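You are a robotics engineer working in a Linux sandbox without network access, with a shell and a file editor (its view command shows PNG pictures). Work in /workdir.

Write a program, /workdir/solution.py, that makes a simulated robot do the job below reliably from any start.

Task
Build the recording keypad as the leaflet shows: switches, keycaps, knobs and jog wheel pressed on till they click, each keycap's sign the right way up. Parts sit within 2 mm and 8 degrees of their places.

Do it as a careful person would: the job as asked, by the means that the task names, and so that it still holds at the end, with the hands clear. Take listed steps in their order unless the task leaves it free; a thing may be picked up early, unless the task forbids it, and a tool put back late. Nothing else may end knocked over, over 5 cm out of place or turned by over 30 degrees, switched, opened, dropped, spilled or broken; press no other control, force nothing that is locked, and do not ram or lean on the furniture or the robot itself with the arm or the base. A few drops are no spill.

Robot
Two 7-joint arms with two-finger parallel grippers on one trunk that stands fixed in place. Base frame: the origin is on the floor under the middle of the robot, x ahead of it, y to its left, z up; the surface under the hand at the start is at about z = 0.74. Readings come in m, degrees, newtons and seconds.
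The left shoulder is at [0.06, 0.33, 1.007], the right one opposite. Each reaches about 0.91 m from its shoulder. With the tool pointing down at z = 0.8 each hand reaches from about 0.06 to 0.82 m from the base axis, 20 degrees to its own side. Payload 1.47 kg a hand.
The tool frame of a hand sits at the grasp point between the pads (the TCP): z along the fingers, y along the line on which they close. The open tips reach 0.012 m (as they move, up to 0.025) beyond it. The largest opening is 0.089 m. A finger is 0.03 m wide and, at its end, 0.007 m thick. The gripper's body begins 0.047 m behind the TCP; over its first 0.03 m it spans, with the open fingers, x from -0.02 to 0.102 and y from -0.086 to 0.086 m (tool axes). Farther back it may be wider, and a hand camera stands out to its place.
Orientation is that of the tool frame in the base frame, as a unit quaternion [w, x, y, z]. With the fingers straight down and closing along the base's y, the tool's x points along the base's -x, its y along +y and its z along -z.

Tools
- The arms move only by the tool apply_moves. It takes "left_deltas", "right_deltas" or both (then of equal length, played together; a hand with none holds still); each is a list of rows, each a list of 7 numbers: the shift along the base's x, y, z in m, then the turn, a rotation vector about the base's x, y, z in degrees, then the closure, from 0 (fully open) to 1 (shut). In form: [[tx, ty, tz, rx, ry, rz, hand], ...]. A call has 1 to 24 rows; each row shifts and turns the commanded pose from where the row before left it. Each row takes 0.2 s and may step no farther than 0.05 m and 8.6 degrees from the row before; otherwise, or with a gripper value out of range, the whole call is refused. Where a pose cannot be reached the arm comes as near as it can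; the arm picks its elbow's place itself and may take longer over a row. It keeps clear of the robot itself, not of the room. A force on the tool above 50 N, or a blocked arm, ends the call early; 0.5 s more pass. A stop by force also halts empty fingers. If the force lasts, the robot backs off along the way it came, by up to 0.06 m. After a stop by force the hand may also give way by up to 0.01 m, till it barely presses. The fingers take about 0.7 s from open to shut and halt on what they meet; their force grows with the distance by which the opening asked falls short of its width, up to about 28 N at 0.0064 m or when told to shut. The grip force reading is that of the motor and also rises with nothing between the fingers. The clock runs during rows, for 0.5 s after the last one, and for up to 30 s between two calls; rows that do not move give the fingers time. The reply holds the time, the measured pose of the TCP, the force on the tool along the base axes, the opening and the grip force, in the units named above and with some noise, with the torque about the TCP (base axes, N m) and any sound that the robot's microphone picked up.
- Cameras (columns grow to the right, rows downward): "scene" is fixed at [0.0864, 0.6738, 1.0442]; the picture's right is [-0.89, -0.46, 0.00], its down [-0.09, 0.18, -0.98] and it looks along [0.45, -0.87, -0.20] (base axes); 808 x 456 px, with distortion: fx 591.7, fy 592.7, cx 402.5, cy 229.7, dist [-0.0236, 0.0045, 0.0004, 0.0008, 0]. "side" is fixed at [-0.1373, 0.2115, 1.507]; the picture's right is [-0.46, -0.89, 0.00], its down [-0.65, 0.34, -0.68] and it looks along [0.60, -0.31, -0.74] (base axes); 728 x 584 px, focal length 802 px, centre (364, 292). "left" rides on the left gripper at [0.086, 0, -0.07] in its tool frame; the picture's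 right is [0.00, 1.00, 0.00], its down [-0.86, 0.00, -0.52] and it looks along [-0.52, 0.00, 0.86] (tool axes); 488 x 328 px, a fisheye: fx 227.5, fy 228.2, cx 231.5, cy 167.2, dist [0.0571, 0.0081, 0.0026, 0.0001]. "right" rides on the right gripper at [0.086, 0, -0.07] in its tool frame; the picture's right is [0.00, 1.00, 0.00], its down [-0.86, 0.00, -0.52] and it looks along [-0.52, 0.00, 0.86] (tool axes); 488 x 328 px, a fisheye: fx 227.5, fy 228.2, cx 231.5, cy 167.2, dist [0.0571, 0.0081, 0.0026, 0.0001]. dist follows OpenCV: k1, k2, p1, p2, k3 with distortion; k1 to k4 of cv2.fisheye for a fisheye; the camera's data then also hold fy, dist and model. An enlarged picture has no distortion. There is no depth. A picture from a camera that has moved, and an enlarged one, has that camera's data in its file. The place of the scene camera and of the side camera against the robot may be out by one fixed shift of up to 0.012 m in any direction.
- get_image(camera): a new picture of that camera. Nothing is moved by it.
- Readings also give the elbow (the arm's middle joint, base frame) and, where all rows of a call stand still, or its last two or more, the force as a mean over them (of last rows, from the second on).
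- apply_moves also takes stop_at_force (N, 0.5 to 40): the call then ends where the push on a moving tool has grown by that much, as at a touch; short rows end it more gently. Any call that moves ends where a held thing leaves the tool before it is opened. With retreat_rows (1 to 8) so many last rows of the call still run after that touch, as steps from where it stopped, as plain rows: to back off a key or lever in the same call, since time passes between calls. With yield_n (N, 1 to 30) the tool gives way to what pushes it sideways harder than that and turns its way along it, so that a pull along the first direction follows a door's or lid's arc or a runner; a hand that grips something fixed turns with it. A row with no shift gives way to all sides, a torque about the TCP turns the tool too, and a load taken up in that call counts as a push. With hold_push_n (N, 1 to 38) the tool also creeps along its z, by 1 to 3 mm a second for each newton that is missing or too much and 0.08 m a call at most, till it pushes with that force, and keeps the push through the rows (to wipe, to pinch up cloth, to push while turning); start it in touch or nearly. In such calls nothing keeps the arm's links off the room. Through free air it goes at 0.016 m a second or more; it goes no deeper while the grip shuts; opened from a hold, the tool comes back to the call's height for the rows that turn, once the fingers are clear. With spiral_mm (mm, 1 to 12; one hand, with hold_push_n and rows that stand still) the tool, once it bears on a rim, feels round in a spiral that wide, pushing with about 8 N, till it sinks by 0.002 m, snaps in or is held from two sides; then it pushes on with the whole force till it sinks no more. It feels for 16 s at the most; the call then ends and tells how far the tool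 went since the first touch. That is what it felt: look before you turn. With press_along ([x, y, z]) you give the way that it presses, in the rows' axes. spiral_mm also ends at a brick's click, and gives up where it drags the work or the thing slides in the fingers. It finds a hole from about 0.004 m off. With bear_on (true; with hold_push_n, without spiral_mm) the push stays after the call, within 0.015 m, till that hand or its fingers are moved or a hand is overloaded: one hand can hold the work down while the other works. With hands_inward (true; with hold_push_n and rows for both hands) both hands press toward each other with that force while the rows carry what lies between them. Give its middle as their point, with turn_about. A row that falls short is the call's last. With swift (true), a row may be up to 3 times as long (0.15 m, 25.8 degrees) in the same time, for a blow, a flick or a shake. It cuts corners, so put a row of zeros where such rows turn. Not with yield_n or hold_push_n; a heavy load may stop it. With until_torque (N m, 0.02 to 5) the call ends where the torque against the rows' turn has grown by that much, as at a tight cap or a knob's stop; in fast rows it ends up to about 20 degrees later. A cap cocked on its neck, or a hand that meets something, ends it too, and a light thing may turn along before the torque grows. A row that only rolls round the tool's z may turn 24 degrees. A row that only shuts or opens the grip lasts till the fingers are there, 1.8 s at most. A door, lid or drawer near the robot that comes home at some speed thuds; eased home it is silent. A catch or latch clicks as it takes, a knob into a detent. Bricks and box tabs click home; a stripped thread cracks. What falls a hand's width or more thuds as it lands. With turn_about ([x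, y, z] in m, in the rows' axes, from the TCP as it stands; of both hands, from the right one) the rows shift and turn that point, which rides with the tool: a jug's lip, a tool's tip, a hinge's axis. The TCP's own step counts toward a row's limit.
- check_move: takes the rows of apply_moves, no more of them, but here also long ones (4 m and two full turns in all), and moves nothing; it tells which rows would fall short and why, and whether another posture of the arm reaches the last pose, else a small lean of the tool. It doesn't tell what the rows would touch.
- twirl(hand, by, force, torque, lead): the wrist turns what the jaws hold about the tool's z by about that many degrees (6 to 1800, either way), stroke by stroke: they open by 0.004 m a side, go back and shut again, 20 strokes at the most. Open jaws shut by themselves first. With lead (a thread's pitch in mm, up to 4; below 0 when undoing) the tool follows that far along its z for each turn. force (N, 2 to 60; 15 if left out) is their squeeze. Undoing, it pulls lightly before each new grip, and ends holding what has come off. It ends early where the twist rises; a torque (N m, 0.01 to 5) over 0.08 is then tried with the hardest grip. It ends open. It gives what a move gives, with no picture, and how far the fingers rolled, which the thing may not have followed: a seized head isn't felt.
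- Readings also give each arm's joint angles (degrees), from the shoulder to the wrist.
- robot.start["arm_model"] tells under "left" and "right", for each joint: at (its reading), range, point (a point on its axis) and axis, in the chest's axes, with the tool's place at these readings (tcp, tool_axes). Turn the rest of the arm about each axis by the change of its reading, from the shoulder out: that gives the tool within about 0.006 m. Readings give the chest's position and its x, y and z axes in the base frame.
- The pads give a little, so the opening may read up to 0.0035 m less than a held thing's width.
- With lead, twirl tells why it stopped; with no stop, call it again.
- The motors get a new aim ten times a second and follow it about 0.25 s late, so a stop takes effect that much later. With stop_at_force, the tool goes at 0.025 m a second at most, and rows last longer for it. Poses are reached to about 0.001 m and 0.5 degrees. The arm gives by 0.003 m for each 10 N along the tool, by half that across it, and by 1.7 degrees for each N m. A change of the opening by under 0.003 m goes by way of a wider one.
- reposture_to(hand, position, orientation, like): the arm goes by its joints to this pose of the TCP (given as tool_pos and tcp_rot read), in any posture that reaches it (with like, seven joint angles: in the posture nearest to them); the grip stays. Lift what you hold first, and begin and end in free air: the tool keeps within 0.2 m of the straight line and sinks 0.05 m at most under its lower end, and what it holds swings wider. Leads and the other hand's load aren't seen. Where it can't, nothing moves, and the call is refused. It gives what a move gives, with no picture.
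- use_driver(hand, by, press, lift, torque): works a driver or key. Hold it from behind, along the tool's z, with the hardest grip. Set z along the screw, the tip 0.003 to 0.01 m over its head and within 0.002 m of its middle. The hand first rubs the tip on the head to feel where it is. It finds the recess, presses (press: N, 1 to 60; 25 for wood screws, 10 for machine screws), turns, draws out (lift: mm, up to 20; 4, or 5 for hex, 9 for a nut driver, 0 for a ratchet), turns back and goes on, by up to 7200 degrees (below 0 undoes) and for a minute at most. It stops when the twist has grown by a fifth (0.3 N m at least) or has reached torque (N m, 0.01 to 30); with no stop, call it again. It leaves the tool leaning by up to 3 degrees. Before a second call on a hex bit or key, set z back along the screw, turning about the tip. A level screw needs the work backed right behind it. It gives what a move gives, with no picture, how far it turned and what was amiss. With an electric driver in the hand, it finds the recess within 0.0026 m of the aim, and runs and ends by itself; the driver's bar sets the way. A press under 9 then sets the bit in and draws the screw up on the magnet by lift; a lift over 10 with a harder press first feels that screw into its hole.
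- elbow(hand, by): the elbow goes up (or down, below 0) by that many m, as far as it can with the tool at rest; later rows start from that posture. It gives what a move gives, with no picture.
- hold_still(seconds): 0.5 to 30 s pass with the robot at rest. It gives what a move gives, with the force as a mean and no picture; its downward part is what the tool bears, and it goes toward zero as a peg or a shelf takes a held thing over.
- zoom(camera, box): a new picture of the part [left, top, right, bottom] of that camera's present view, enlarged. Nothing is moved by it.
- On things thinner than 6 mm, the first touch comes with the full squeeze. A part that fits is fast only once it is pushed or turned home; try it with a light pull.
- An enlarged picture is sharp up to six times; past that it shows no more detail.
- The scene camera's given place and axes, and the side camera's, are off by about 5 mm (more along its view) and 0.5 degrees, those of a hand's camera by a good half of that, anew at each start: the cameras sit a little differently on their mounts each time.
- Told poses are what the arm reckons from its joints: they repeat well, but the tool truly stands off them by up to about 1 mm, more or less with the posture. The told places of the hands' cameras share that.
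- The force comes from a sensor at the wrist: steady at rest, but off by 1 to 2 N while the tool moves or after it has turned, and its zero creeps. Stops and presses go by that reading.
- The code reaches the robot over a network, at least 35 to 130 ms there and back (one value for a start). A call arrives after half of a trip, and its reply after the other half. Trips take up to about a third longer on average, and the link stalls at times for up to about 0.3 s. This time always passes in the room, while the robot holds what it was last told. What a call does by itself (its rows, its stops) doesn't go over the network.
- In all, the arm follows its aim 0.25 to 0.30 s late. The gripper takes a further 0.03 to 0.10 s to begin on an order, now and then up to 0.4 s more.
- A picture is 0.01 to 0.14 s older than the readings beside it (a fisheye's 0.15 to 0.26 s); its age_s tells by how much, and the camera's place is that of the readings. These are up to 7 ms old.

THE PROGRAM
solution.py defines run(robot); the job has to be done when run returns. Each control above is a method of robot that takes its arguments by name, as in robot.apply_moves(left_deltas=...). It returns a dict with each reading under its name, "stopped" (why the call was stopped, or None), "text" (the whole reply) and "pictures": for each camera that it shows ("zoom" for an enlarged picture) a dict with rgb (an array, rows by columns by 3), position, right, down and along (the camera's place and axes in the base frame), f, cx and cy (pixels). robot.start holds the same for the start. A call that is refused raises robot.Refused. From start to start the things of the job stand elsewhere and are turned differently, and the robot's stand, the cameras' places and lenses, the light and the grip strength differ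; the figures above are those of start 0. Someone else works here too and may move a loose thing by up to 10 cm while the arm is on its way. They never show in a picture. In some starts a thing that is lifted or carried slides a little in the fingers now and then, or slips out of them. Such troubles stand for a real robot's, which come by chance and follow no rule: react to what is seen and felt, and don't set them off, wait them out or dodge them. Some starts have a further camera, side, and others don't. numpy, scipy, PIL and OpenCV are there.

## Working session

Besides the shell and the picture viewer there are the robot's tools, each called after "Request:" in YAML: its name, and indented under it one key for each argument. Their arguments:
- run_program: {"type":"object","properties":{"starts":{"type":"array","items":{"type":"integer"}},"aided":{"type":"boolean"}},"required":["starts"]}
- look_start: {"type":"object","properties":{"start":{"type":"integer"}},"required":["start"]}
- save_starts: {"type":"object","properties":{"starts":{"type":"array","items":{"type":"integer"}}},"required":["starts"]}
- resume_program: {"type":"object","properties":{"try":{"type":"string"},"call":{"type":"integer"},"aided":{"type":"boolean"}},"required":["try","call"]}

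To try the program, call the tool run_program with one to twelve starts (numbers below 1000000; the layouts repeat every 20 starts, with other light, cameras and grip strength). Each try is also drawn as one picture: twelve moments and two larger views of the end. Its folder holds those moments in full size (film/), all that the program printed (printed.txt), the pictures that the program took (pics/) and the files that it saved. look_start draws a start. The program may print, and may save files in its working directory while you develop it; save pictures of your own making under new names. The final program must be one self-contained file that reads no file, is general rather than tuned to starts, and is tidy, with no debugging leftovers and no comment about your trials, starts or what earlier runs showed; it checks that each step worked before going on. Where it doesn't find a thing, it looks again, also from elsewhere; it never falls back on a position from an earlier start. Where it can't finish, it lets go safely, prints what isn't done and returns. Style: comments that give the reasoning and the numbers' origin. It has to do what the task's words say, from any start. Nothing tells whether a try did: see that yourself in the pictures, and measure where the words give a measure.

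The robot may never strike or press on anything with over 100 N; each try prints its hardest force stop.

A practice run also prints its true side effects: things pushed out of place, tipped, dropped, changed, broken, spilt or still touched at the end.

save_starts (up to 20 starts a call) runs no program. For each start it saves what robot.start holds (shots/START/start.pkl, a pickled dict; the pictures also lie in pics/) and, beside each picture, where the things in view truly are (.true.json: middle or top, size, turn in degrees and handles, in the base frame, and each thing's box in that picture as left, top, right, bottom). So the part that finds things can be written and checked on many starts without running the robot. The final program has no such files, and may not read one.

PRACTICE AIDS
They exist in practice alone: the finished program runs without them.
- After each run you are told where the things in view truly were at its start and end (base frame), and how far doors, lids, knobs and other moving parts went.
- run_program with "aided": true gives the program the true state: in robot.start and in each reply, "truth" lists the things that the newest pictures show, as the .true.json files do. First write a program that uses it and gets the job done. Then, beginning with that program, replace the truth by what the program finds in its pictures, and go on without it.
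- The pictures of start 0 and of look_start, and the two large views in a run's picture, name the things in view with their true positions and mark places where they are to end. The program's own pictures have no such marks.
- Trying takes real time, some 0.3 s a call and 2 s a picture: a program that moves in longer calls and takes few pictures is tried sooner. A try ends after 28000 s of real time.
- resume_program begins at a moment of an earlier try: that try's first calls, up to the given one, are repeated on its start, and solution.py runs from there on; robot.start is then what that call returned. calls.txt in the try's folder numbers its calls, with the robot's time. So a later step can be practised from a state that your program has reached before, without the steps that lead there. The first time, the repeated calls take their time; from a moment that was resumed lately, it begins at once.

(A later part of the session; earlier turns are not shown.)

View /workdir/view/v.png

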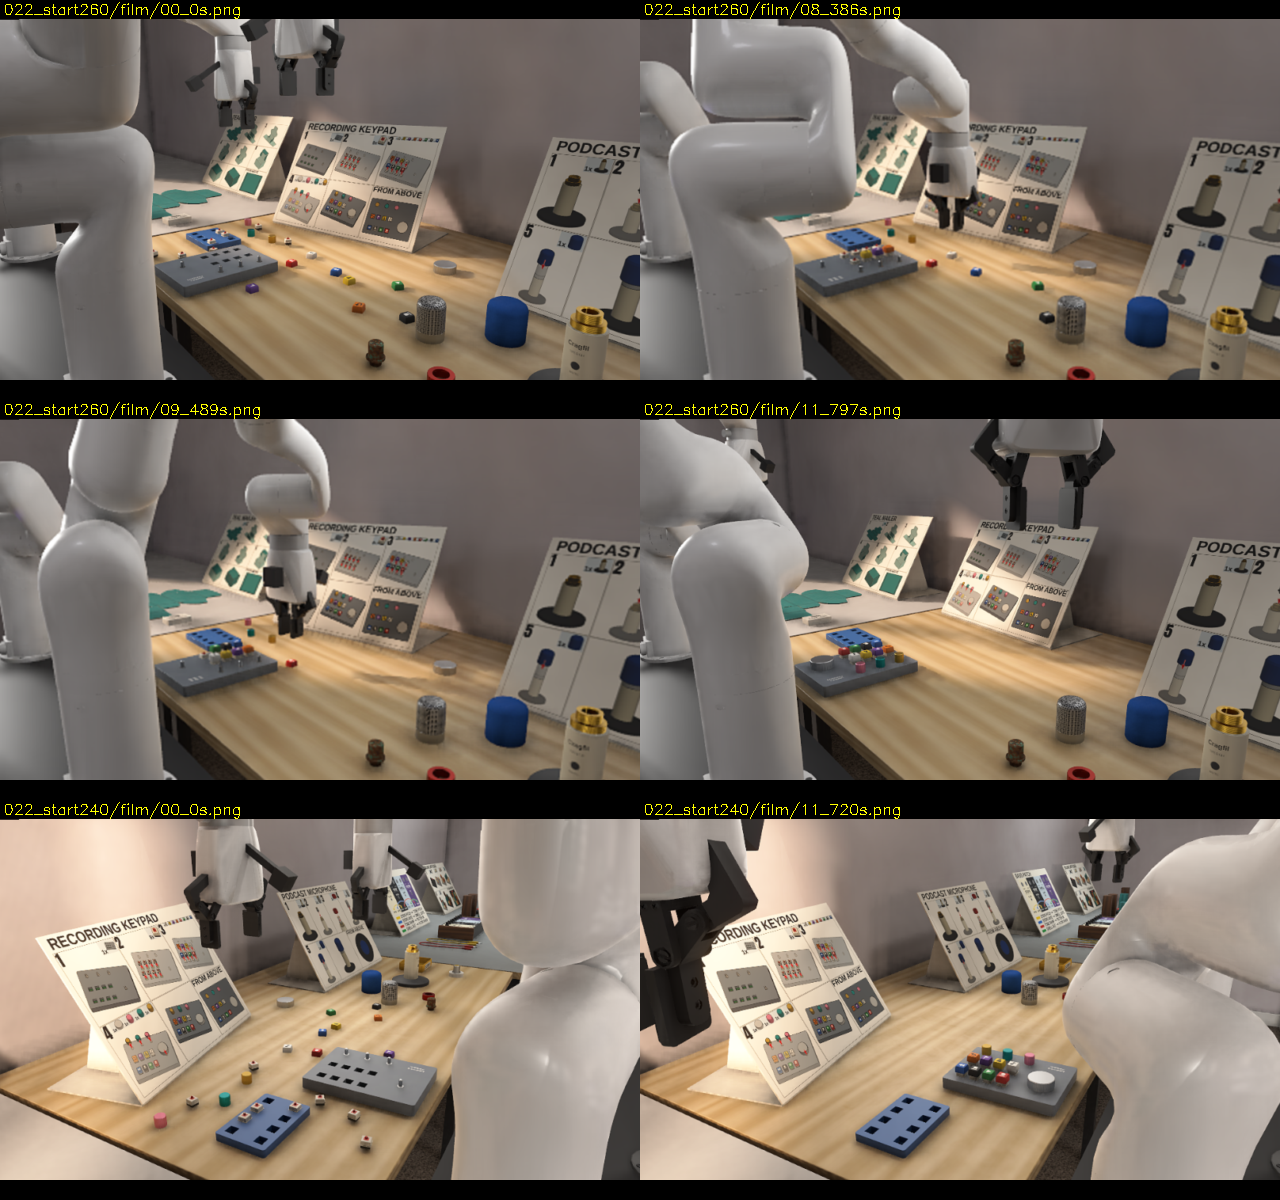

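```bash
cd /workdir; ls; wc -l dev/*.py; cat dev/p4_table.py
```

```text
data
dev
pics
runs
shots
solution.py
start0
view
    90 dev/ba.py
    67 dev/ba_t.py
    10 dev/build.py
    64 dev/core.py
    42 dev/dbg.py
    17 dev/endview.py
    14 dev/mont.py
     8 dev/ov.py
     8 dev/p0_head.py
   286 dev/p1_geometry.py
   293 dev/p2_parts.py
   224 dev/p3_arm.py
   263 dev/p4_table.py
   183 dev/p5_plan.py
   482 dev/p6_job.py
    11 dev/picview.py
    14 dev/rec.py
    46 dev/replay.py
    29 dev/resume.py
    15 dev/runner.py
    27 dev/stress.py
    17 dev/summ.py
    68 dev/xl.py
  2278 total
from p2_parts import *  # DEV

# ---------------------------------------------------------------------------
# What is on the table
# ---------------------------------------------------------------------------

CASE_SURE = 0.38        # the case agrees with a picture by 0.47 to 0.9, and in a wrong place by up to 0.35
CELL = 2.5              # maps of the table have cells of this size
MAP_X, MAP_Y = np.arange(150, 950, CELL), np.arange(-700, 700, CELL)
MAP_POINTS = grid(MAP_X, MAP_Y, [0]).reshape(len(MAP_X), len(MAP_Y), 3)


def cells(points):
    """Row and column in a map for each point."""
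    index = np.round((np.asarray(points)[..., :2] - [MAP_X[0], MAP_Y[0]]) / CELL).astype(int)
    return index[..., 0].clip(0, len(MAP_X) - 1), index[..., 1].clip(0, len(MAP_Y) - 1)


def footprint(points, margin=0.0):
    """The cells inside the points' outline, or within margin of it."""
    mask = np.zeros(MAP_POINTS.shape[:2], np.uint8)
    hull = cv2.convexHull(np.transpose(cells(points)[::-1]).astype(np.int32))
    cv2.fillConvexPoly(mask, hull, 1)
    return cv2.polylines(mask, [hull], True, 1, 1 + round(2 * margin / CELL)).astype(bool)


def colour_maps(views, colour, z):
    """For each view a map of the colour at height z, masked where the view does not reach."""
    maps = np.ma.masked_all((len(views), *MAP_POINTS.shape[:2]), np.float32)
    for layer, view in zip(maps, views):
        rows, columns = cells(view.on_level(grid([0, view.size[0]], [0, view.size[1]]), z))
        window = np.s_[rows.min():rows.max() + 1, columns.min():columns.max() + 1]
        pixels = view.project(MAP_POINTS[window] + z * UP)
        layer[window] = np.ma.array(likeness(view, pixels, colour), mask=~view.holds(pixels))
    return maps


def wide_patches(mask):
    """A mask for each connected patch of over 40 square cm, which is half the tray."""
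    patches, _ = ndimage.label(mask)
    return [patches == number + 1 for number in np.flatnonzero(np.bincount(patches.ravel())[1:] * CELL ** 2 > 4000)]


def near(point, places, distance):
    return any(np.linalg.norm((point - place)[:2]) < distance for place in places)


def peaks(values, apart, least):
    """The map's local maxima, apart mm from each other, highest first."""
    top = (values == ndimage.maximum_filter(values, 2 * int(apart / CELL) + 1)) & (values > least)
    return MAP_POINTS[top][np.argsort(-values[top])]


def best_views(views, point):
    """For each place of the camera, the nearest first, a view that shows all round the point."""
    chosen = []
    for view in sorted(views, key=lambda view: np.linalg.norm(view.project(point) - view.size / 2)):
        if (view.holds(view.project(point), 12 * view.pixels_per_mm(point))
                and all(np.linalg.norm(view.eye - other.eye) > 20 for other in chosen)):
            chosen.append(view)
    return sorted(chosen, key=lambda view: np.linalg.norm(view.eye - point))


class Part:
    def __init__(self, kind, frame, score=1.0):
        self.kind, self.frame, self.score = kind, frame, score
        self.propped = False                # whether it leans on something, in no pose that it could rest in

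    @property
    def middle(self):
        return apply(self.frame, self.kind.middle)

    @property
    def upright(self):
        return tilt_of(self.frame) < UPRIGHT

    @property
    def corners(self):
        return apply(self.frame, self.kind.body.corners)


class Table:
    """What is believed to stand where: the case, the loose parts, and the height of all the rest."""

    def __init__(self):
        self.steps = leaflet_steps()
        self.slots = sum(self.steps, [])
        self.case, self.parts = None, []
        self.doubted = []                   # (kind, place) where a close look showed no such part
        self.wood = np.zeros(MAP_POINTS.shape[:2], bool)
        self.tray = self.bare = self.clutter = None                     # further maps

    def case_shape(self):
        return sum((slot.kind.shape.at(slot.frame) if slot.filled else slot.bare for slot in self.slots), CASE_BODY)

    def seated(self):
        return [Part(slot.kind, self.case @ slot.frame) for slot in self.slots if slot.filled]

    def in_sight(self):
        """The filled slots, but for switches under a keycap."""
        filled = [slot for slot in self.slots if slot.filled]
        return [slot for slot in filled if not any(other.under is slot for other in filled)]

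    def has_room(self, part):
        """False if it would be inside the case, or in a seated part, which must never be taken for a loose one."""
        core = part.middle + 0.6 * (part.corners - part.middle)
        return not (CASE_BODY.at(self.case).encloses(part.middle[None] + 3 * UP)
                    or any(other.kind.body.at(other.frame).encloses(core) for other in self.seated()))

    def off_case(self, point):
        """How far the point lies outside the case's outline; below 0 inside."""
        return (abs(apply(inverse(self.case), point)[:2]) - [98, 70]).max()

    def unaccounted(self):
        """How many parts are neither seated nor known to lie somewhere."""
        return sum(not slot.filled for slot in self.slots) - sum(part.score > LIKELY for part in self.parts)

    def fit_case(self, view, frame, radius, cover=Shape()):
        """(agreement, frame) of the case in one view, sought within radius mm of frame."""
        shape, guesses = self.case_shape(), [frame]
        if radius > 2:
            # The camera may sit some mm off, which changes the size; and a wide search may lock on one key aside.
            heights = [raised(frame, z) for z in (0, -5, 5)]
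            for _, frame in slide_into_place(view, shape, heights, radius, 1.2, cover)[:1]:
                frame = view.fit(shape, frame, np.array([3, 3, 3, 0, 0, 2]), 3.0, cover)
                guesses = [frame @ pose((x, 0, 0)) for x in (0, -KEY_PITCH, KEY_PITCH) if abs(x) < 2.5 * radius]
        frames = [view.fit(shape, guess, np.array([2, 2, 2, 0.05, 0.05, 1]), 1.5, cover) for guess in guesses]
        return max(((view.agreement(shape.at(frame), cover), frame) for frame in frames), key=lambda fit: fit[0])

    def find_case(self, views, cover=Shape()):
        """Look for a grey rectangle with something else round it, and try the case there both ways."""
        grey = colour_maps(views, 'grey', PLATE).mean(0)
        grey = (grey - 0.3).filled(0).astype(np.float32)
        offsets = grid(*[np.arange(-56, 57) * CELL] * 2, [0])
        guesses = []
        for yaw in range(0, 180, 4):
            outside = (abs(offsets @ turn(0, 0, yaw))[:, :2] - [98, 70]).max(1).reshape(113, 113)
            inner, outer = (-20 < outside) & (outside < 0), (0 < outside) & (outside < 15)
            scores = cv2.filter2D(grey, -1, inner / inner.sum() - outer / outer.sum())
            guesses += [(scores[cells(point)], *point[:2], yaw) for point in peaks(scores, 50, 0.1)[:3]]
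        fits, tried = [(0.0, None)], []
        for _, x, y, yaw in sorted(guesses, reverse=True):
            if len(tried) < 4 and all(np.hypot(x - a, y - b) > 30 or abs(wrap(yaw - c, 180)) > 10 for a, b, c in tried):
                tried.append((x, y, yaw))
                for frame in level_pose(x, y, PLATE, yaw), level_pose(x, y, PLATE, yaw + 180):
                    fits += [self.fit_case(view, frame, 12, cover)
                             for view in best_views(views, apply(frame, [-35, -10, 0]))[:2]]
        score, frame = max(fits, key=lambda fit: fit[0])
        if score > CASE_SURE:
            self.case = level_pose(*frame[:2, 3], PLATE, heading(frame[:3, 0]))
        return score > CASE_SURE

    def floors(self, point):
        """The heights that a part near this point may rest on."""
        off_case, on_tray = self.off_case(point), self.tray[cells(circle(12, 0, 8, point))]
        on_switch = near(point, [part.middle for part in self.seated() if part.kind is SWITCH], 8)
        return ([TRAY_POCKET, TRAY_TOP] * bool(on_tray.any()) + [PLATE] * bool(off_case < 5)
                + [PLATE + 9] * on_switch                   # a keycap on its stem, but not pressed home
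                + [TABLE] * bool(off_case > -10 and not on_tray.all()))

    def doubts(self, kind, point):
        return sum(other is kind and near(point, [place], 15) for other, place in self.doubted)

    def map_ground(self, views):
        """Where the bare table is, and where the blue tray. Out of view, the table stays as it was."""
        wood = (colour_maps(views, 'wood', TABLE).max(0) > 0.5).filled(self.wood)
        self.wood = np.any(wide_patches(ndimage.binary_opening(wood, iterations=2)), axis=0)
        self.tray = np.zeros_like(wood)
        for patch in wide_patches(colour_maps(views, 'blue', TRAY_TOP).mean(0).filled(0) > 0.4):
            self.tray |= footprint(MAP_POINTS[patch])

    def likely_places(self, kind, views):
        """The small patches of the kind's colour that lie on the wood, the tray or the case."""
        on_case = footprint(CASE_BODY.at(self.case).corners, 3)
        low, high = (colour_maps(views, kind.colour, z).mean(0).filled(0) for z in (TABLE + 12, PLATE + 8))
        colour = np.where(on_case, high, low)
        for part in self.seated():
            if part.kind is kind:
                colour[footprint(part.corners, 2.5)] = 0
        colour = ndimage.uniform_filter(colour, int(0.8 * kind.width / CELL) | 1)
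        around = np.sort([np.roll(colour, np.round(step[:2] / CELL).astype(int), (0, 1))
                          for step in circle(2.3 * kind.width, 0, 8)], axis=0)
        # Of eight places round it, one may have the same colour; among the keys, five may.
        standing_out = colour - np.where(on_case, around[-6], around[-2])
        ground = self.wood | self.tray | on_case
        return [point + UP * (PLATE + 8 if on_case[cells(point)] else TABLE + 12)
                for point in peaks(standing_out, 12, 0.1)
                if ground[cells(circle(kind.width + 22, 0, 32, point))].mean() > 0.45]

    def find_parts(self, views):
        missing = [slot.kind for slot in self.slots if not slot.filled]
        places = [(kind, point) for kind in dict.fromkeys(missing) for point in self.likely_places(kind, views)]
        # Most parts stand upright; the slower search for fallen ones is for what is missing then.
        found = [part for kind, point in places for part in self.try_kind(kind, point, views, kind.tilts[:1])]
        sure = self.best_set([part for part in found if part.score > SURE], missing)
        for kind, point in places:
            if (sum(part.kind is kind for part in sure) < missing.count(kind)
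                    and not near(point, [part.middle for part in sure], 10)):
                propped = (30,) * bool(self.off_case(point) < 0)        # with one side on a switch
                found += self.try_kind(kind, point, views, kind.tilts[1:] + propped)
        # A part that these views do not show may still be where it was.
        found += [Part(part.kind, part.frame, 0.4 * part.score) for part in self.parts if part.score > SURE]
        self.parts = self.best_set([part for part in found if self.has_room(part)], missing)

    @staticmethod
    def best_set(found, missing):
        """The surest finds that do not overlap, and no more of a kind than are missing."""
        parts = []
        for part in sorted(found, key=lambda part: -part.score):
            if (sum(other.kind is part.kind for other in parts) < missing.count(part.kind)
                    and not any(near(part.middle, [other.middle], 0.45 * (part.kind.width + other.kind.width))
                                for other in parts)):
                parts.append(part)
        return parts

    def try_kind(self, kind, point, views, tilts):
        """A list of the one part near point, or of none.

        Tall things and the leaflet's drawings can pass for a part from one
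        place, but from a second they show up somewhere else.
        """
        views = best_views(views, point)[:2]
        best = 0.0, None
        for view in views:
            score, frame = locate(view, kind, point, tilts, self.floors(point), 8)
            for other in views:
                if other is not view and score > FAINT:
                    shifted = other.fit(kind.shape, frame, np.array([1.5, 1.5, 0, 0, 0, 0]), 2.0)
                    score = 0.6 * score + 0.4 * merit(other, kind, shifted, Shape())
            best = max(best, (score, frame), key=lambda result: result[0])
            if score > LIKELY:
                break
        return [Part(kind, best[1], best[0] * 0.6 ** self.doubts(kind, point))] if best[0] > FAINT else []

    def map_clutter(self):
        """Heights of all that is neither part nor case, judged from where no view saw bare wood."""
        wood = self.wood
        self.bare = wood | footprint(CASE_BODY.at(self.case).corners, 5)
        for part in self.parts:
            if part.score > LIKELY:
                self.bare |= footprint(part.corners, 5)
        # The leaflets stand in a line where the wood ends. They lean back at 60 degrees, up to 260 mm.
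        columns = np.flatnonzero(wood.any(0))[12:-12]       # the table's sides may be a little askew
        foot = np.interp(MAP_Y, MAP_Y[columns], (wood * MAP_POINTS[..., 0]).max(0)[columns])
        behind = MAP_POINTS[..., 0] - ndimage.minimum_filter(foot, 5)
        leaflets = (behind > 0) * np.minimum(5 + 1.85 * behind, 260)
        taken = ~self.bare & ~self.tray & footprint(MAP_POINTS[wood]) & (behind < 0)
        # The holes are filled because the microphone's stem has the colour of wood.
        taken = ndimage.binary_fill_holes(ndimage.binary_closing(ndimage.binary_opening(taken), iterations=4))
        things, count = ndimage.label(taken)
        radius = ndimage.maximum(ndimage.distance_transform_edt(taken) * CELL, things, np.arange(count + 1))
        # Any other thing counts as twice as tall as it is wide.
        self.clutter = np.max([leaflets, np.minimum(4 * radius, 200)[things] * taken,
                               (TRAY_TOP - TABLE) * self.tray], axis=0)

    def heights(self, without=None, case=True):
        """A map of how high things reach."""
        heights = TABLE + self.clutter
        things = [part.corners for part in self.parts if part is not without]
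        for corners in things + [corners for _, corners, _ in self.case_shape().at(self.case).blocks if case]:
            covered = footprint(corners)
            heights[covered] = heights[covered].clip(corners[:, 2].max())
        return heights
```

```bash
cd /workdir; cat dev/p0_head.py dev/p1_geometry.py; cat /tmp/maps.py; cat dev/replay.py
```

```text
"""Build the recording keypad as its leaflet shows.

The hand cameras survey the table, and edge models of the case and the parts are
fitted to their pictures. Each part is then looked at from close by, taken, seen
again in the fingers, and pressed into its slot till the microphone hears it click.
A part that has fallen over, or that the arm at the case cannot take well, is first
stood up or put elsewhere. After any surprise the table is surveyed anew.
"""
import contextlib
import itertools

import cv2
import numpy as np
from scipy import ndimage
from scipy.optimize import least_squares
from scipy.spatial import ConvexHull
from scipy.spatial.transform import Rotation

# ---------------------------------------------------------------------------
# Geometry. Lengths are mm, angles degrees, poses 4 x 4 matrices.
# ---------------------------------------------------------------------------

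UP = np.array([0.0, 0.0, 1.0])


def turn(*rotation_vector):
    return Rotation.from_rotvec(np.ravel(rotation_vector), degrees=True).as_matrix()


def rotation_vector(matrix):
    return Rotation.from_matrix(matrix).as_rotvec(degrees=True)


def wrap(angle, period=360.0):
    return (angle + period / 2) % period - period / 2


def heading(vector):
    return np.degrees(np.arctan2(vector[1], vector[0]))


def unit(vectors):
    return vectors / (np.linalg.norm(vectors, axis=-1, keepdims=True) + 1e-12)


def pose(position=(0, 0, 0), rotation=np.eye(3)):
    result = np.eye(4)
    result[:3, :3], result[:3, 3] = rotation, position
    return result


def level_pose(x, y, z, yaw=0.0):
    return pose((x, y, z), turn(0, 0, yaw))


def inverse(frame):
    return pose(-frame[:3, :3].T @ frame[:3, 3], frame[:3, :3].T)


def apply(frame, points):
    return np.asarray(points, float) @ frame[:3, :3].T + frame[:3, 3]


def raised(frame, height):
    return pose((0, 0, height)) @ frame


def spins(step):
    return [level_pose(0, 0, 0, yaw) for yaw in range(0, 360, step)]


def tilt_of(frame):
    return np.degrees(np.arccos(np.clip(frame[2, 2], -1, 1)))


def lowest(frame, points):
    return apply(frame, points)[:, 2].min()


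def grid(*axes):
    return np.array(list(itertools.product(*axes)), float)


def rectangle(length, width, z):
    return np.array([[x * length / 2, y * width / 2, z]
                     for x, y in ((1, 1), (-1, 1), (-1, -1), (1, -1))])


def square(width, z):
    return rectangle(width, width, z)


def circle(diameter, z, corners=32, at=(0, 0)):
    angle = np.arange(corners) * 2 * np.pi / corners
    return np.c_[at[0] + diameter / 2 * np.cos(angle), at[1] + diameter / 2 * np.sin(angle),
                 np.full(corners, z)]


def points_along(start, end, step):
    count = max(1, round(np.linalg.norm(end - start) / step))
    return start + (np.arange(count)[:, None] + 0.5) / count * (end - start)


class Shape:
    """A thing as a camera sees it: points on its edges, and convex blocks that hide edges.

    Each row of edges holds a point, the edge's direction and the normals of the
    two faces that meet there. A smooth edge shows only where it is the outline.
    """

    def __init__(self, edges=np.zeros((0, 4, 3)), smooth=(), blocks=()):
        self.edges, self.smooth, self.blocks = edges, np.array(smooth, bool), list(blocks)

    def __add__(self, other):
        return Shape(np.r_[self.edges, other.edges], np.r_[self.smooth, other.smooth],
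                     self.blocks + other.blocks)

    def at(self, frame):
        edges = self.edges @ frame[:3, :3].T
        edges[:, 0] += frame[:3, 3]
        blocks = [(planes @ inverse(frame), apply(frame, corners), colour)
                  for planes, corners, colour in self.blocks]
        return Shape(edges, self.smooth, blocks)

    @property
    def corners(self):
        return np.concatenate([corners for _, corners, _ in self.blocks])

    def encloses(self, points):
        """Whether any of the points lies inside a block."""
        return any((points @ planes[:, :3].T + planes[:, 3] < 0).all(1).any() for planes, _, _ in self.blocks)

    def hides(self, points, eye):
        """Whether a block lies on the line from each point to the eye."""
        ray = unit(eye - points)
        start = points + 0.3 * ray          # a point on a block's own surface is not hidden
        hidden = np.zeros(len(points), bool)
        for planes, _, _ in self.blocks:
            slope = ray @ planes[:, :3].T + 1e-9
            crossing = -(start @ planes[:, :3].T + planes[:, 3] + 0.02) / slope
            enters = np.where(slope < 0, crossing, 0).max(1).clip(0)
            hidden |= enters < np.where(slope > 0, crossing, np.inf).min(1)
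        return hidden

    def visible_edges(self, eye, cover=None):
        """Points and directions of the edges that show from eye, past the shape cover."""
        facing = np.einsum('nkj,nj->nk', self.edges[:, 2:], eye - self.edges[:, 0]) > 0
        edges = self.edges[np.where(self.smooth, facing[:, 0] != facing[:, 1], facing.any(1))]
        for shape in (self, cover or Shape()):
            edges = edges[~shape.hides(edges[:, 0], eye)]
        return edges[:, 0], edges[:, 1]


def block(colour, *rings, step=1.5):
    """The convex solid round the given rings of corners."""
    corners = np.concatenate(rings)
    hull = ConvexHull(corners)
    edges, smooth = [], []
    for face, others in enumerate(hull.neighbors):
        for other in others[others > face]:
            normals = hull.equations[[face, other], :3]
            if normals[0] @ normals[1] < 0.9999:
                start, end = corners[np.intersect1d(*hull.simplices[[face, other]])]
                for point in points_along(start, end, step):
                    edges.append([point, unit(end - start), *normals])
                    smooth.append(normals[0] @ normals[1] > np.cos(np.radians(35)))
    planes = np.unique(hull.equations.round(5), axis=0)
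    return Shape(np.array(edges), smooth, [(planes, corners, colour)])


def outline(ring, step=1.5):
    """A closed line drawn on a surface that faces up."""
    edges = [[point, unit(end - start), UP, UP] for start, end in zip(ring, np.roll(ring, 1, 0))
             for point in points_along(start, end, step)]
    return Shape(np.array(edges), [False] * len(edges))


# ---------------------------------------------------------------------------
# Pictures, and fitting shapes to them
# ---------------------------------------------------------------------------

class View:
    """An enlarged, and so undistorted, picture of a hand's camera."""

    def __init__(self, picture, tool, arm):
        self.rgb, self.tool, self.arm = picture['rgb'], tool, arm
        self.focal = picture['f']
        self.centre = np.array([picture['cx'], picture['cy']])
        self.size = np.array(self.rgb.shape[1::-1])
        self.soft = cv2.GaussianBlur(self.rgb.astype(np.float32), (0, 0), 0.8)
        # Most of a picture is plain, so its median slope is the camera's grain.
        self.grain = np.median(np.linalg.norm(np.diff(self.soft[::4], axis=1), axis=2))

    @property
    def camera(self):
        return self.tool @ self.arm.mount

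    @property
    def eye(self):
        return self.camera[:3, 3]

    def project(self, points, camera=None):
        local = apply(inverse(self.camera if camera is None else camera), points)
        return self.centre + self.focal * local[..., :2] / local[..., 2:].clip(1)

    def on_level(self, pixels, z):
        """Where the rays through the pixels meet the height z."""
        flat = (np.asarray(pixels, float) - self.centre) / self.focal
        rays = np.concatenate([flat, np.ones_like(flat[..., :1])], -1) @ self.camera[:3, :3].T
        return self.eye + rays * (z - self.eye[2]) / rays[..., 2:].clip(None, -1e-3)

    def holds(self, pixels, margin=0):
        return ((pixels >= margin) & (pixels <= self.size - 1 - margin)).all(-1)

    def pixels_per_mm(self, point):
        return self.focal / max(apply(inverse(self.camera), point)[2], 1)

    def sample(self, pixels, image=None):
        """Interpolated values of image (the picture if left out) at a 2-D array of pixels."""
        return cv2.remap(self.soft if image is None else image, pixels.astype(np.float32), None,
                         cv2.INTER_LINEAR, borderMode=cv2.BORDER_REPLICATE)

    def edge_pixels(self, points, directions):
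        """Where edge points show, and the unit vectors across the edges there."""
        pixels = self.project(points)
        along = unit(self.project(points + 0.1 * directions) - pixels)
        return pixels, along[:, ::-1] * [-1, 1]

    def nearest_edges(self, pixels, across, reach):
        """Offset along across to the likeliest edge within reach pixels, and its weight."""
        steps = np.arange(-np.ceil(reach) - 1, np.ceil(reach) + 1.1, 0.5)
        line = pixels[:, None] + steps[:, None] * across[:, None]
        aside = across[:, None, ::-1] * [-1, 1]
        left, middle, right = (self.sample(line + k * aside) for k in (-1.5, 0, 1.5))
        profile = (left + middle + right) / 3
        slope = np.linalg.norm(profile[:, 2:] - profile[:, :-2], axis=2)
        before, here, after = slope[:, :-2], slope[:, 1:-1], slope[:, 2:]
        # An edge counts as far as it stands out from the grain and runs the expected way.
        askew = np.linalg.norm(right - left, axis=2)[:, 2:-2]
        contrast = here ** 2 / (here ** 2 + (2.5 * self.grain + 0.5) ** 2 + 0.5 * askew ** 2)
        merit = here ** 0.3 * contrast * (here >= before) * (here > after) / (1 + (steps[2:-2] / reach) ** 2)
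        best = np.arange(len(pixels)), merit.argmax(1)
        peak = (before - after) / (2 * (before - 2 * here + after) - 1e-6)
        return steps[2:-2][best[1]] + 0.5 * peak[best].clip(-1, 1), contrast[best] * (merit[best] > 0)

    def match(self, shape, reach, cover=None):
        """Pair the shape's visible edge points with edges of the picture, up to reach pixels off."""
        points, directions = shape.visible_edges(self.eye, cover)
        pixels, across = self.edge_pixels(points, directions)
        seen = self.holds(pixels, 3)
        if seen.sum() < 8:
            return np.zeros((0, 3)), np.zeros((0, 2)), np.zeros((0, 2)), np.zeros(0)
        offset, weight = self.nearest_edges(pixels[seen], across[seen], reach)
        return points[seen], pixels[seen] + offset[:, None] * across[seen], across[seen], weight

    def agreement(self, shape, cover=None, all_round=False):
        """The share, from 0 to 1, of the shape's edges that lie within 0.3 mm of a real edge.

        With all_round, edges of every direction have to agree, so that one straight line is not enough.
        """
        slack = max(0.8, 0.3 * self.pixels_per_mm(shape.edges[:, 0].mean(0)))
        points, found, across, weight = self.match(shape, 1.5 * slack, cover)
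        hits = weight * np.exp(-0.5 * (((self.project(points) - found) * across).sum(1) / slack) ** 2)
        share = float(hits.mean()) if len(hits) else 0.0
        facing = (across @ circle(2, 0, 24)[:12, :2].T) ** 2
        weakest = (hits @ facing / (facing.sum(0) + 4)).min()       # of a real part, 0.87 of the share or more
        return min(share, weakest / 0.87) if all_round else share

    def fit(self, shape, frame, spread, reach=1.5, cover=None, axes=np.eye(3)):
        """Move the shape from frame till its edges lie on the picture's.

        spread says how far frame may be off, as three shifts and three turns in
        the given axes; 0 holds a freedom fixed. Edges are sought reach mm far.
        """
        def moved(change):
            change = change * spread
            return pose(frame[:3, 3] + axes @ change[:3], turn(axes @ change[3:]) @ frame[:3, :3])

        change, scale = np.zeros(6), self.pixels_per_mm(frame[:3, 3])
        for pixel_reach in np.geomspace(max(reach * scale, 2), max(0.25 * scale, 1.5), 4):
            points, found, across, weight = self.match(shape.at(moved(change)), pixel_reach, cover)
            local = apply(inverse(moved(change)), points)

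            def misses(change):
                return ((self.project(apply(moved(change), local)) - found) * across).sum(1)

            slopes = np.transpose([misses(change + 1e-3 * e) - misses(change) for e in np.eye(6)]) * 1e3
            for _ in range(5):
                miss = misses(change)
                # Neighbouring points share their errors, so each counts as good to 0.3 mm only.
                trust = weight ** 2 / (1 + (3 * miss / pixel_reach) ** 2) ** 2 / (0.3 * scale) ** 2
                normal = slopes.T @ (trust[:, None] * slopes) + np.eye(6)
                change = change - np.linalg.solve(normal, slopes.T @ (trust * miss) + change)
        return moved(change)
"""maps.py RUN:i ... : replays surveys up to i and draws the mosaic with wood outline, and the clutter"""
import sys; sys.path.insert(0,'/workdir/dev')
from replay import *
def mosaic(views,z=TABLE):
    out=np.zeros((*MAP_POINTS.shape[:2],3),np.uint8); best=np.full(out.shape[:2],1e9)
    for v in views:
        px=v.project(MAP_POINTS+z*UP); d=np.linalg.norm(MAP_POINTS[...,:2]-v.eye[:2],axis=2); ok=v.holds(px)&(d<best)&(apply(inverse(v.camera),MAP_POINTS+z*UP)[...,2]>10)
        out[ok]=v.sample(px)[ok]; best[ok]=d[ok]
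    return out
def draw(T,views):
    m=mosaic(views)[...,::-1].copy(); m[T.wood&~ndimage.binary_erosion(T.wood)]=(0,255,0)
    c=cv2.applyColorMap((T.clutter.clip(0,255)).astype(np.uint8),cv2.COLORMAP_JET); c[T.clutter==0]=0
    for p in T.parts: cv2.circle(c,tuple(int(q) for q in cells(p.middle)[::-1]),3,(255,255,255),1)
    return np.hstack([m[::-1,::-1],c[::-1,::-1]])
if __name__=='__main__':
  rows=[]
  for a in sys.argv[1:]:
    run,i=a.split(':'); d,arms,V=prep(run); T=Table()
    for j,ks in enumerate(surveys(V)[:int(i)+1]):
        views=[V[k] for k in ks]
        for arm in arms.values(): arm.wood=wood_colour([v for v in views if v.arm is arm])
        l=[l for l in open(f'/workdir/runs/{run}/notes.txt') if ' survey ' in l][j]; x,y,_=map(float,l.split('[')[1].split(']')[0].split()); T.case=level_pose(x,y,PLATE,float(l.split(']')[1].split()[0]))
        T.map_ground(views)
        T.parts=[Part([k for n,k in KINDS.items() if n.startswith(q.strip())][0],pose((float(px),float(py),TABLE)),float(s)) for q,s,px,py in re.findall(r'([a-z ]+):(\d\.\d+)@(-?\d+),(-?\d+)',l)]
        T.map_clutter()
    rows.append(draw(T,views))
  cv2.imwrite('/workdir/view/v.png',cv2.resize(np.vstack(rows),None,fx=1.4,fy=1.4))
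"""lazy access to a recorded run's pictures as Views"""
import sys,re; sys.path.insert(0,'/workdir/dev')
from dbg import *
from p6_job import *
class Lazy(dict):
    def __getitem__(s,k):
        p,tool,a,gap=dict.__getitem__(s,k); v=View(p,tool,a); v.gap=gap; v.k=k; return v
    def tool(s,k): return dict.__getitem__(s,k)[1]
def surveys(V):
    ks=sorted(V); out=[]; i=0
    while i+11<len(ks):
        if all(V.tool(k)[2,3]>1000 for k in ks[i:i+12]): out.append(ks[i:i+12]); i+=12
        else: i+=1
    return out
def prep(run):
    d=pickle.load(open(f'/workdir/runs/{run}/log.pkl','rb')); arms={s:Arm(Stub(d['start']),s) for s in ('left','right')}; V=Lazy()
    for k,c in enumerate(d['log'],1):
        if c['name']=='zoom' and 'pictures' in c['reply']:
            a=arms[c['args']['camera']]; p=c['reply']['pictures']['zoom']
            V[k]=(p,pose(a.position,a.axes_of(p)@a.told_mount[:3,:3].T),a,a.gap)
        elif 'left_tool_pos' in c['reply']:
            for a in arms.values(): a.read(c['reply'])
    for l in open(f'/workdir/runs/{run}/notes.txt'):
        if ' mount ' in l:
            f=[float(x) for x in l.split('[')[1].split(']')[0].split()]; a=arms[l.split()[3]]; a.mount=a.told_mount@pose(f[:3],turn(f[3:6]))
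    first=[V[k] for k in sorted(V)[:12]]
    for s,a in arms.items(): a.wood=wood_colour([v for v in first if v.arm is a])
    return d,arms,V
KINDS={s.kind.name:s.kind for s in sum(leaflet_steps(),[])}
def stored(run):
    D=pickle.load(open(f'/workdir/data/{run}.pkl','rb')); out=[]
    for S in D['S']:
        arms={s:FakeArm() for s in D['mount']}
        for s,a in arms.items(): a.mount=D['mount'][s]
        views=[View(p,t,arms[s]) for p,t,s in S]
        for a in arms.values(): a.wood=wood_colour([v for v in views if v.arm is a])
        out.append(views)
    return out
import json
def pic_view(run,n,arm):
    d=json.load(open(f'/workdir/runs/{run}/pics/{n:03d}_zoom.json')); d['rgb']=cv2.imread(f'/workdir/runs/{run}/pics/{n:03d}_zoom.png')[...,::-1].copy()
    cam=pose(np.multiply(d['position'],1e3),Arm.axes_of(d)); v=View(d,cam@inverse(arm.mount),arm); v.k=n; return v
def pic_survey(run,ns):
    arms=[FakeArm(),FakeArm()]; views=[pic_view(run,n,arms[i//6]) for i,n in enumerate(ns)]
    for a in arms: a.wood=wood_colour([v for v in views if v.arm is a])
    return views,arms
```

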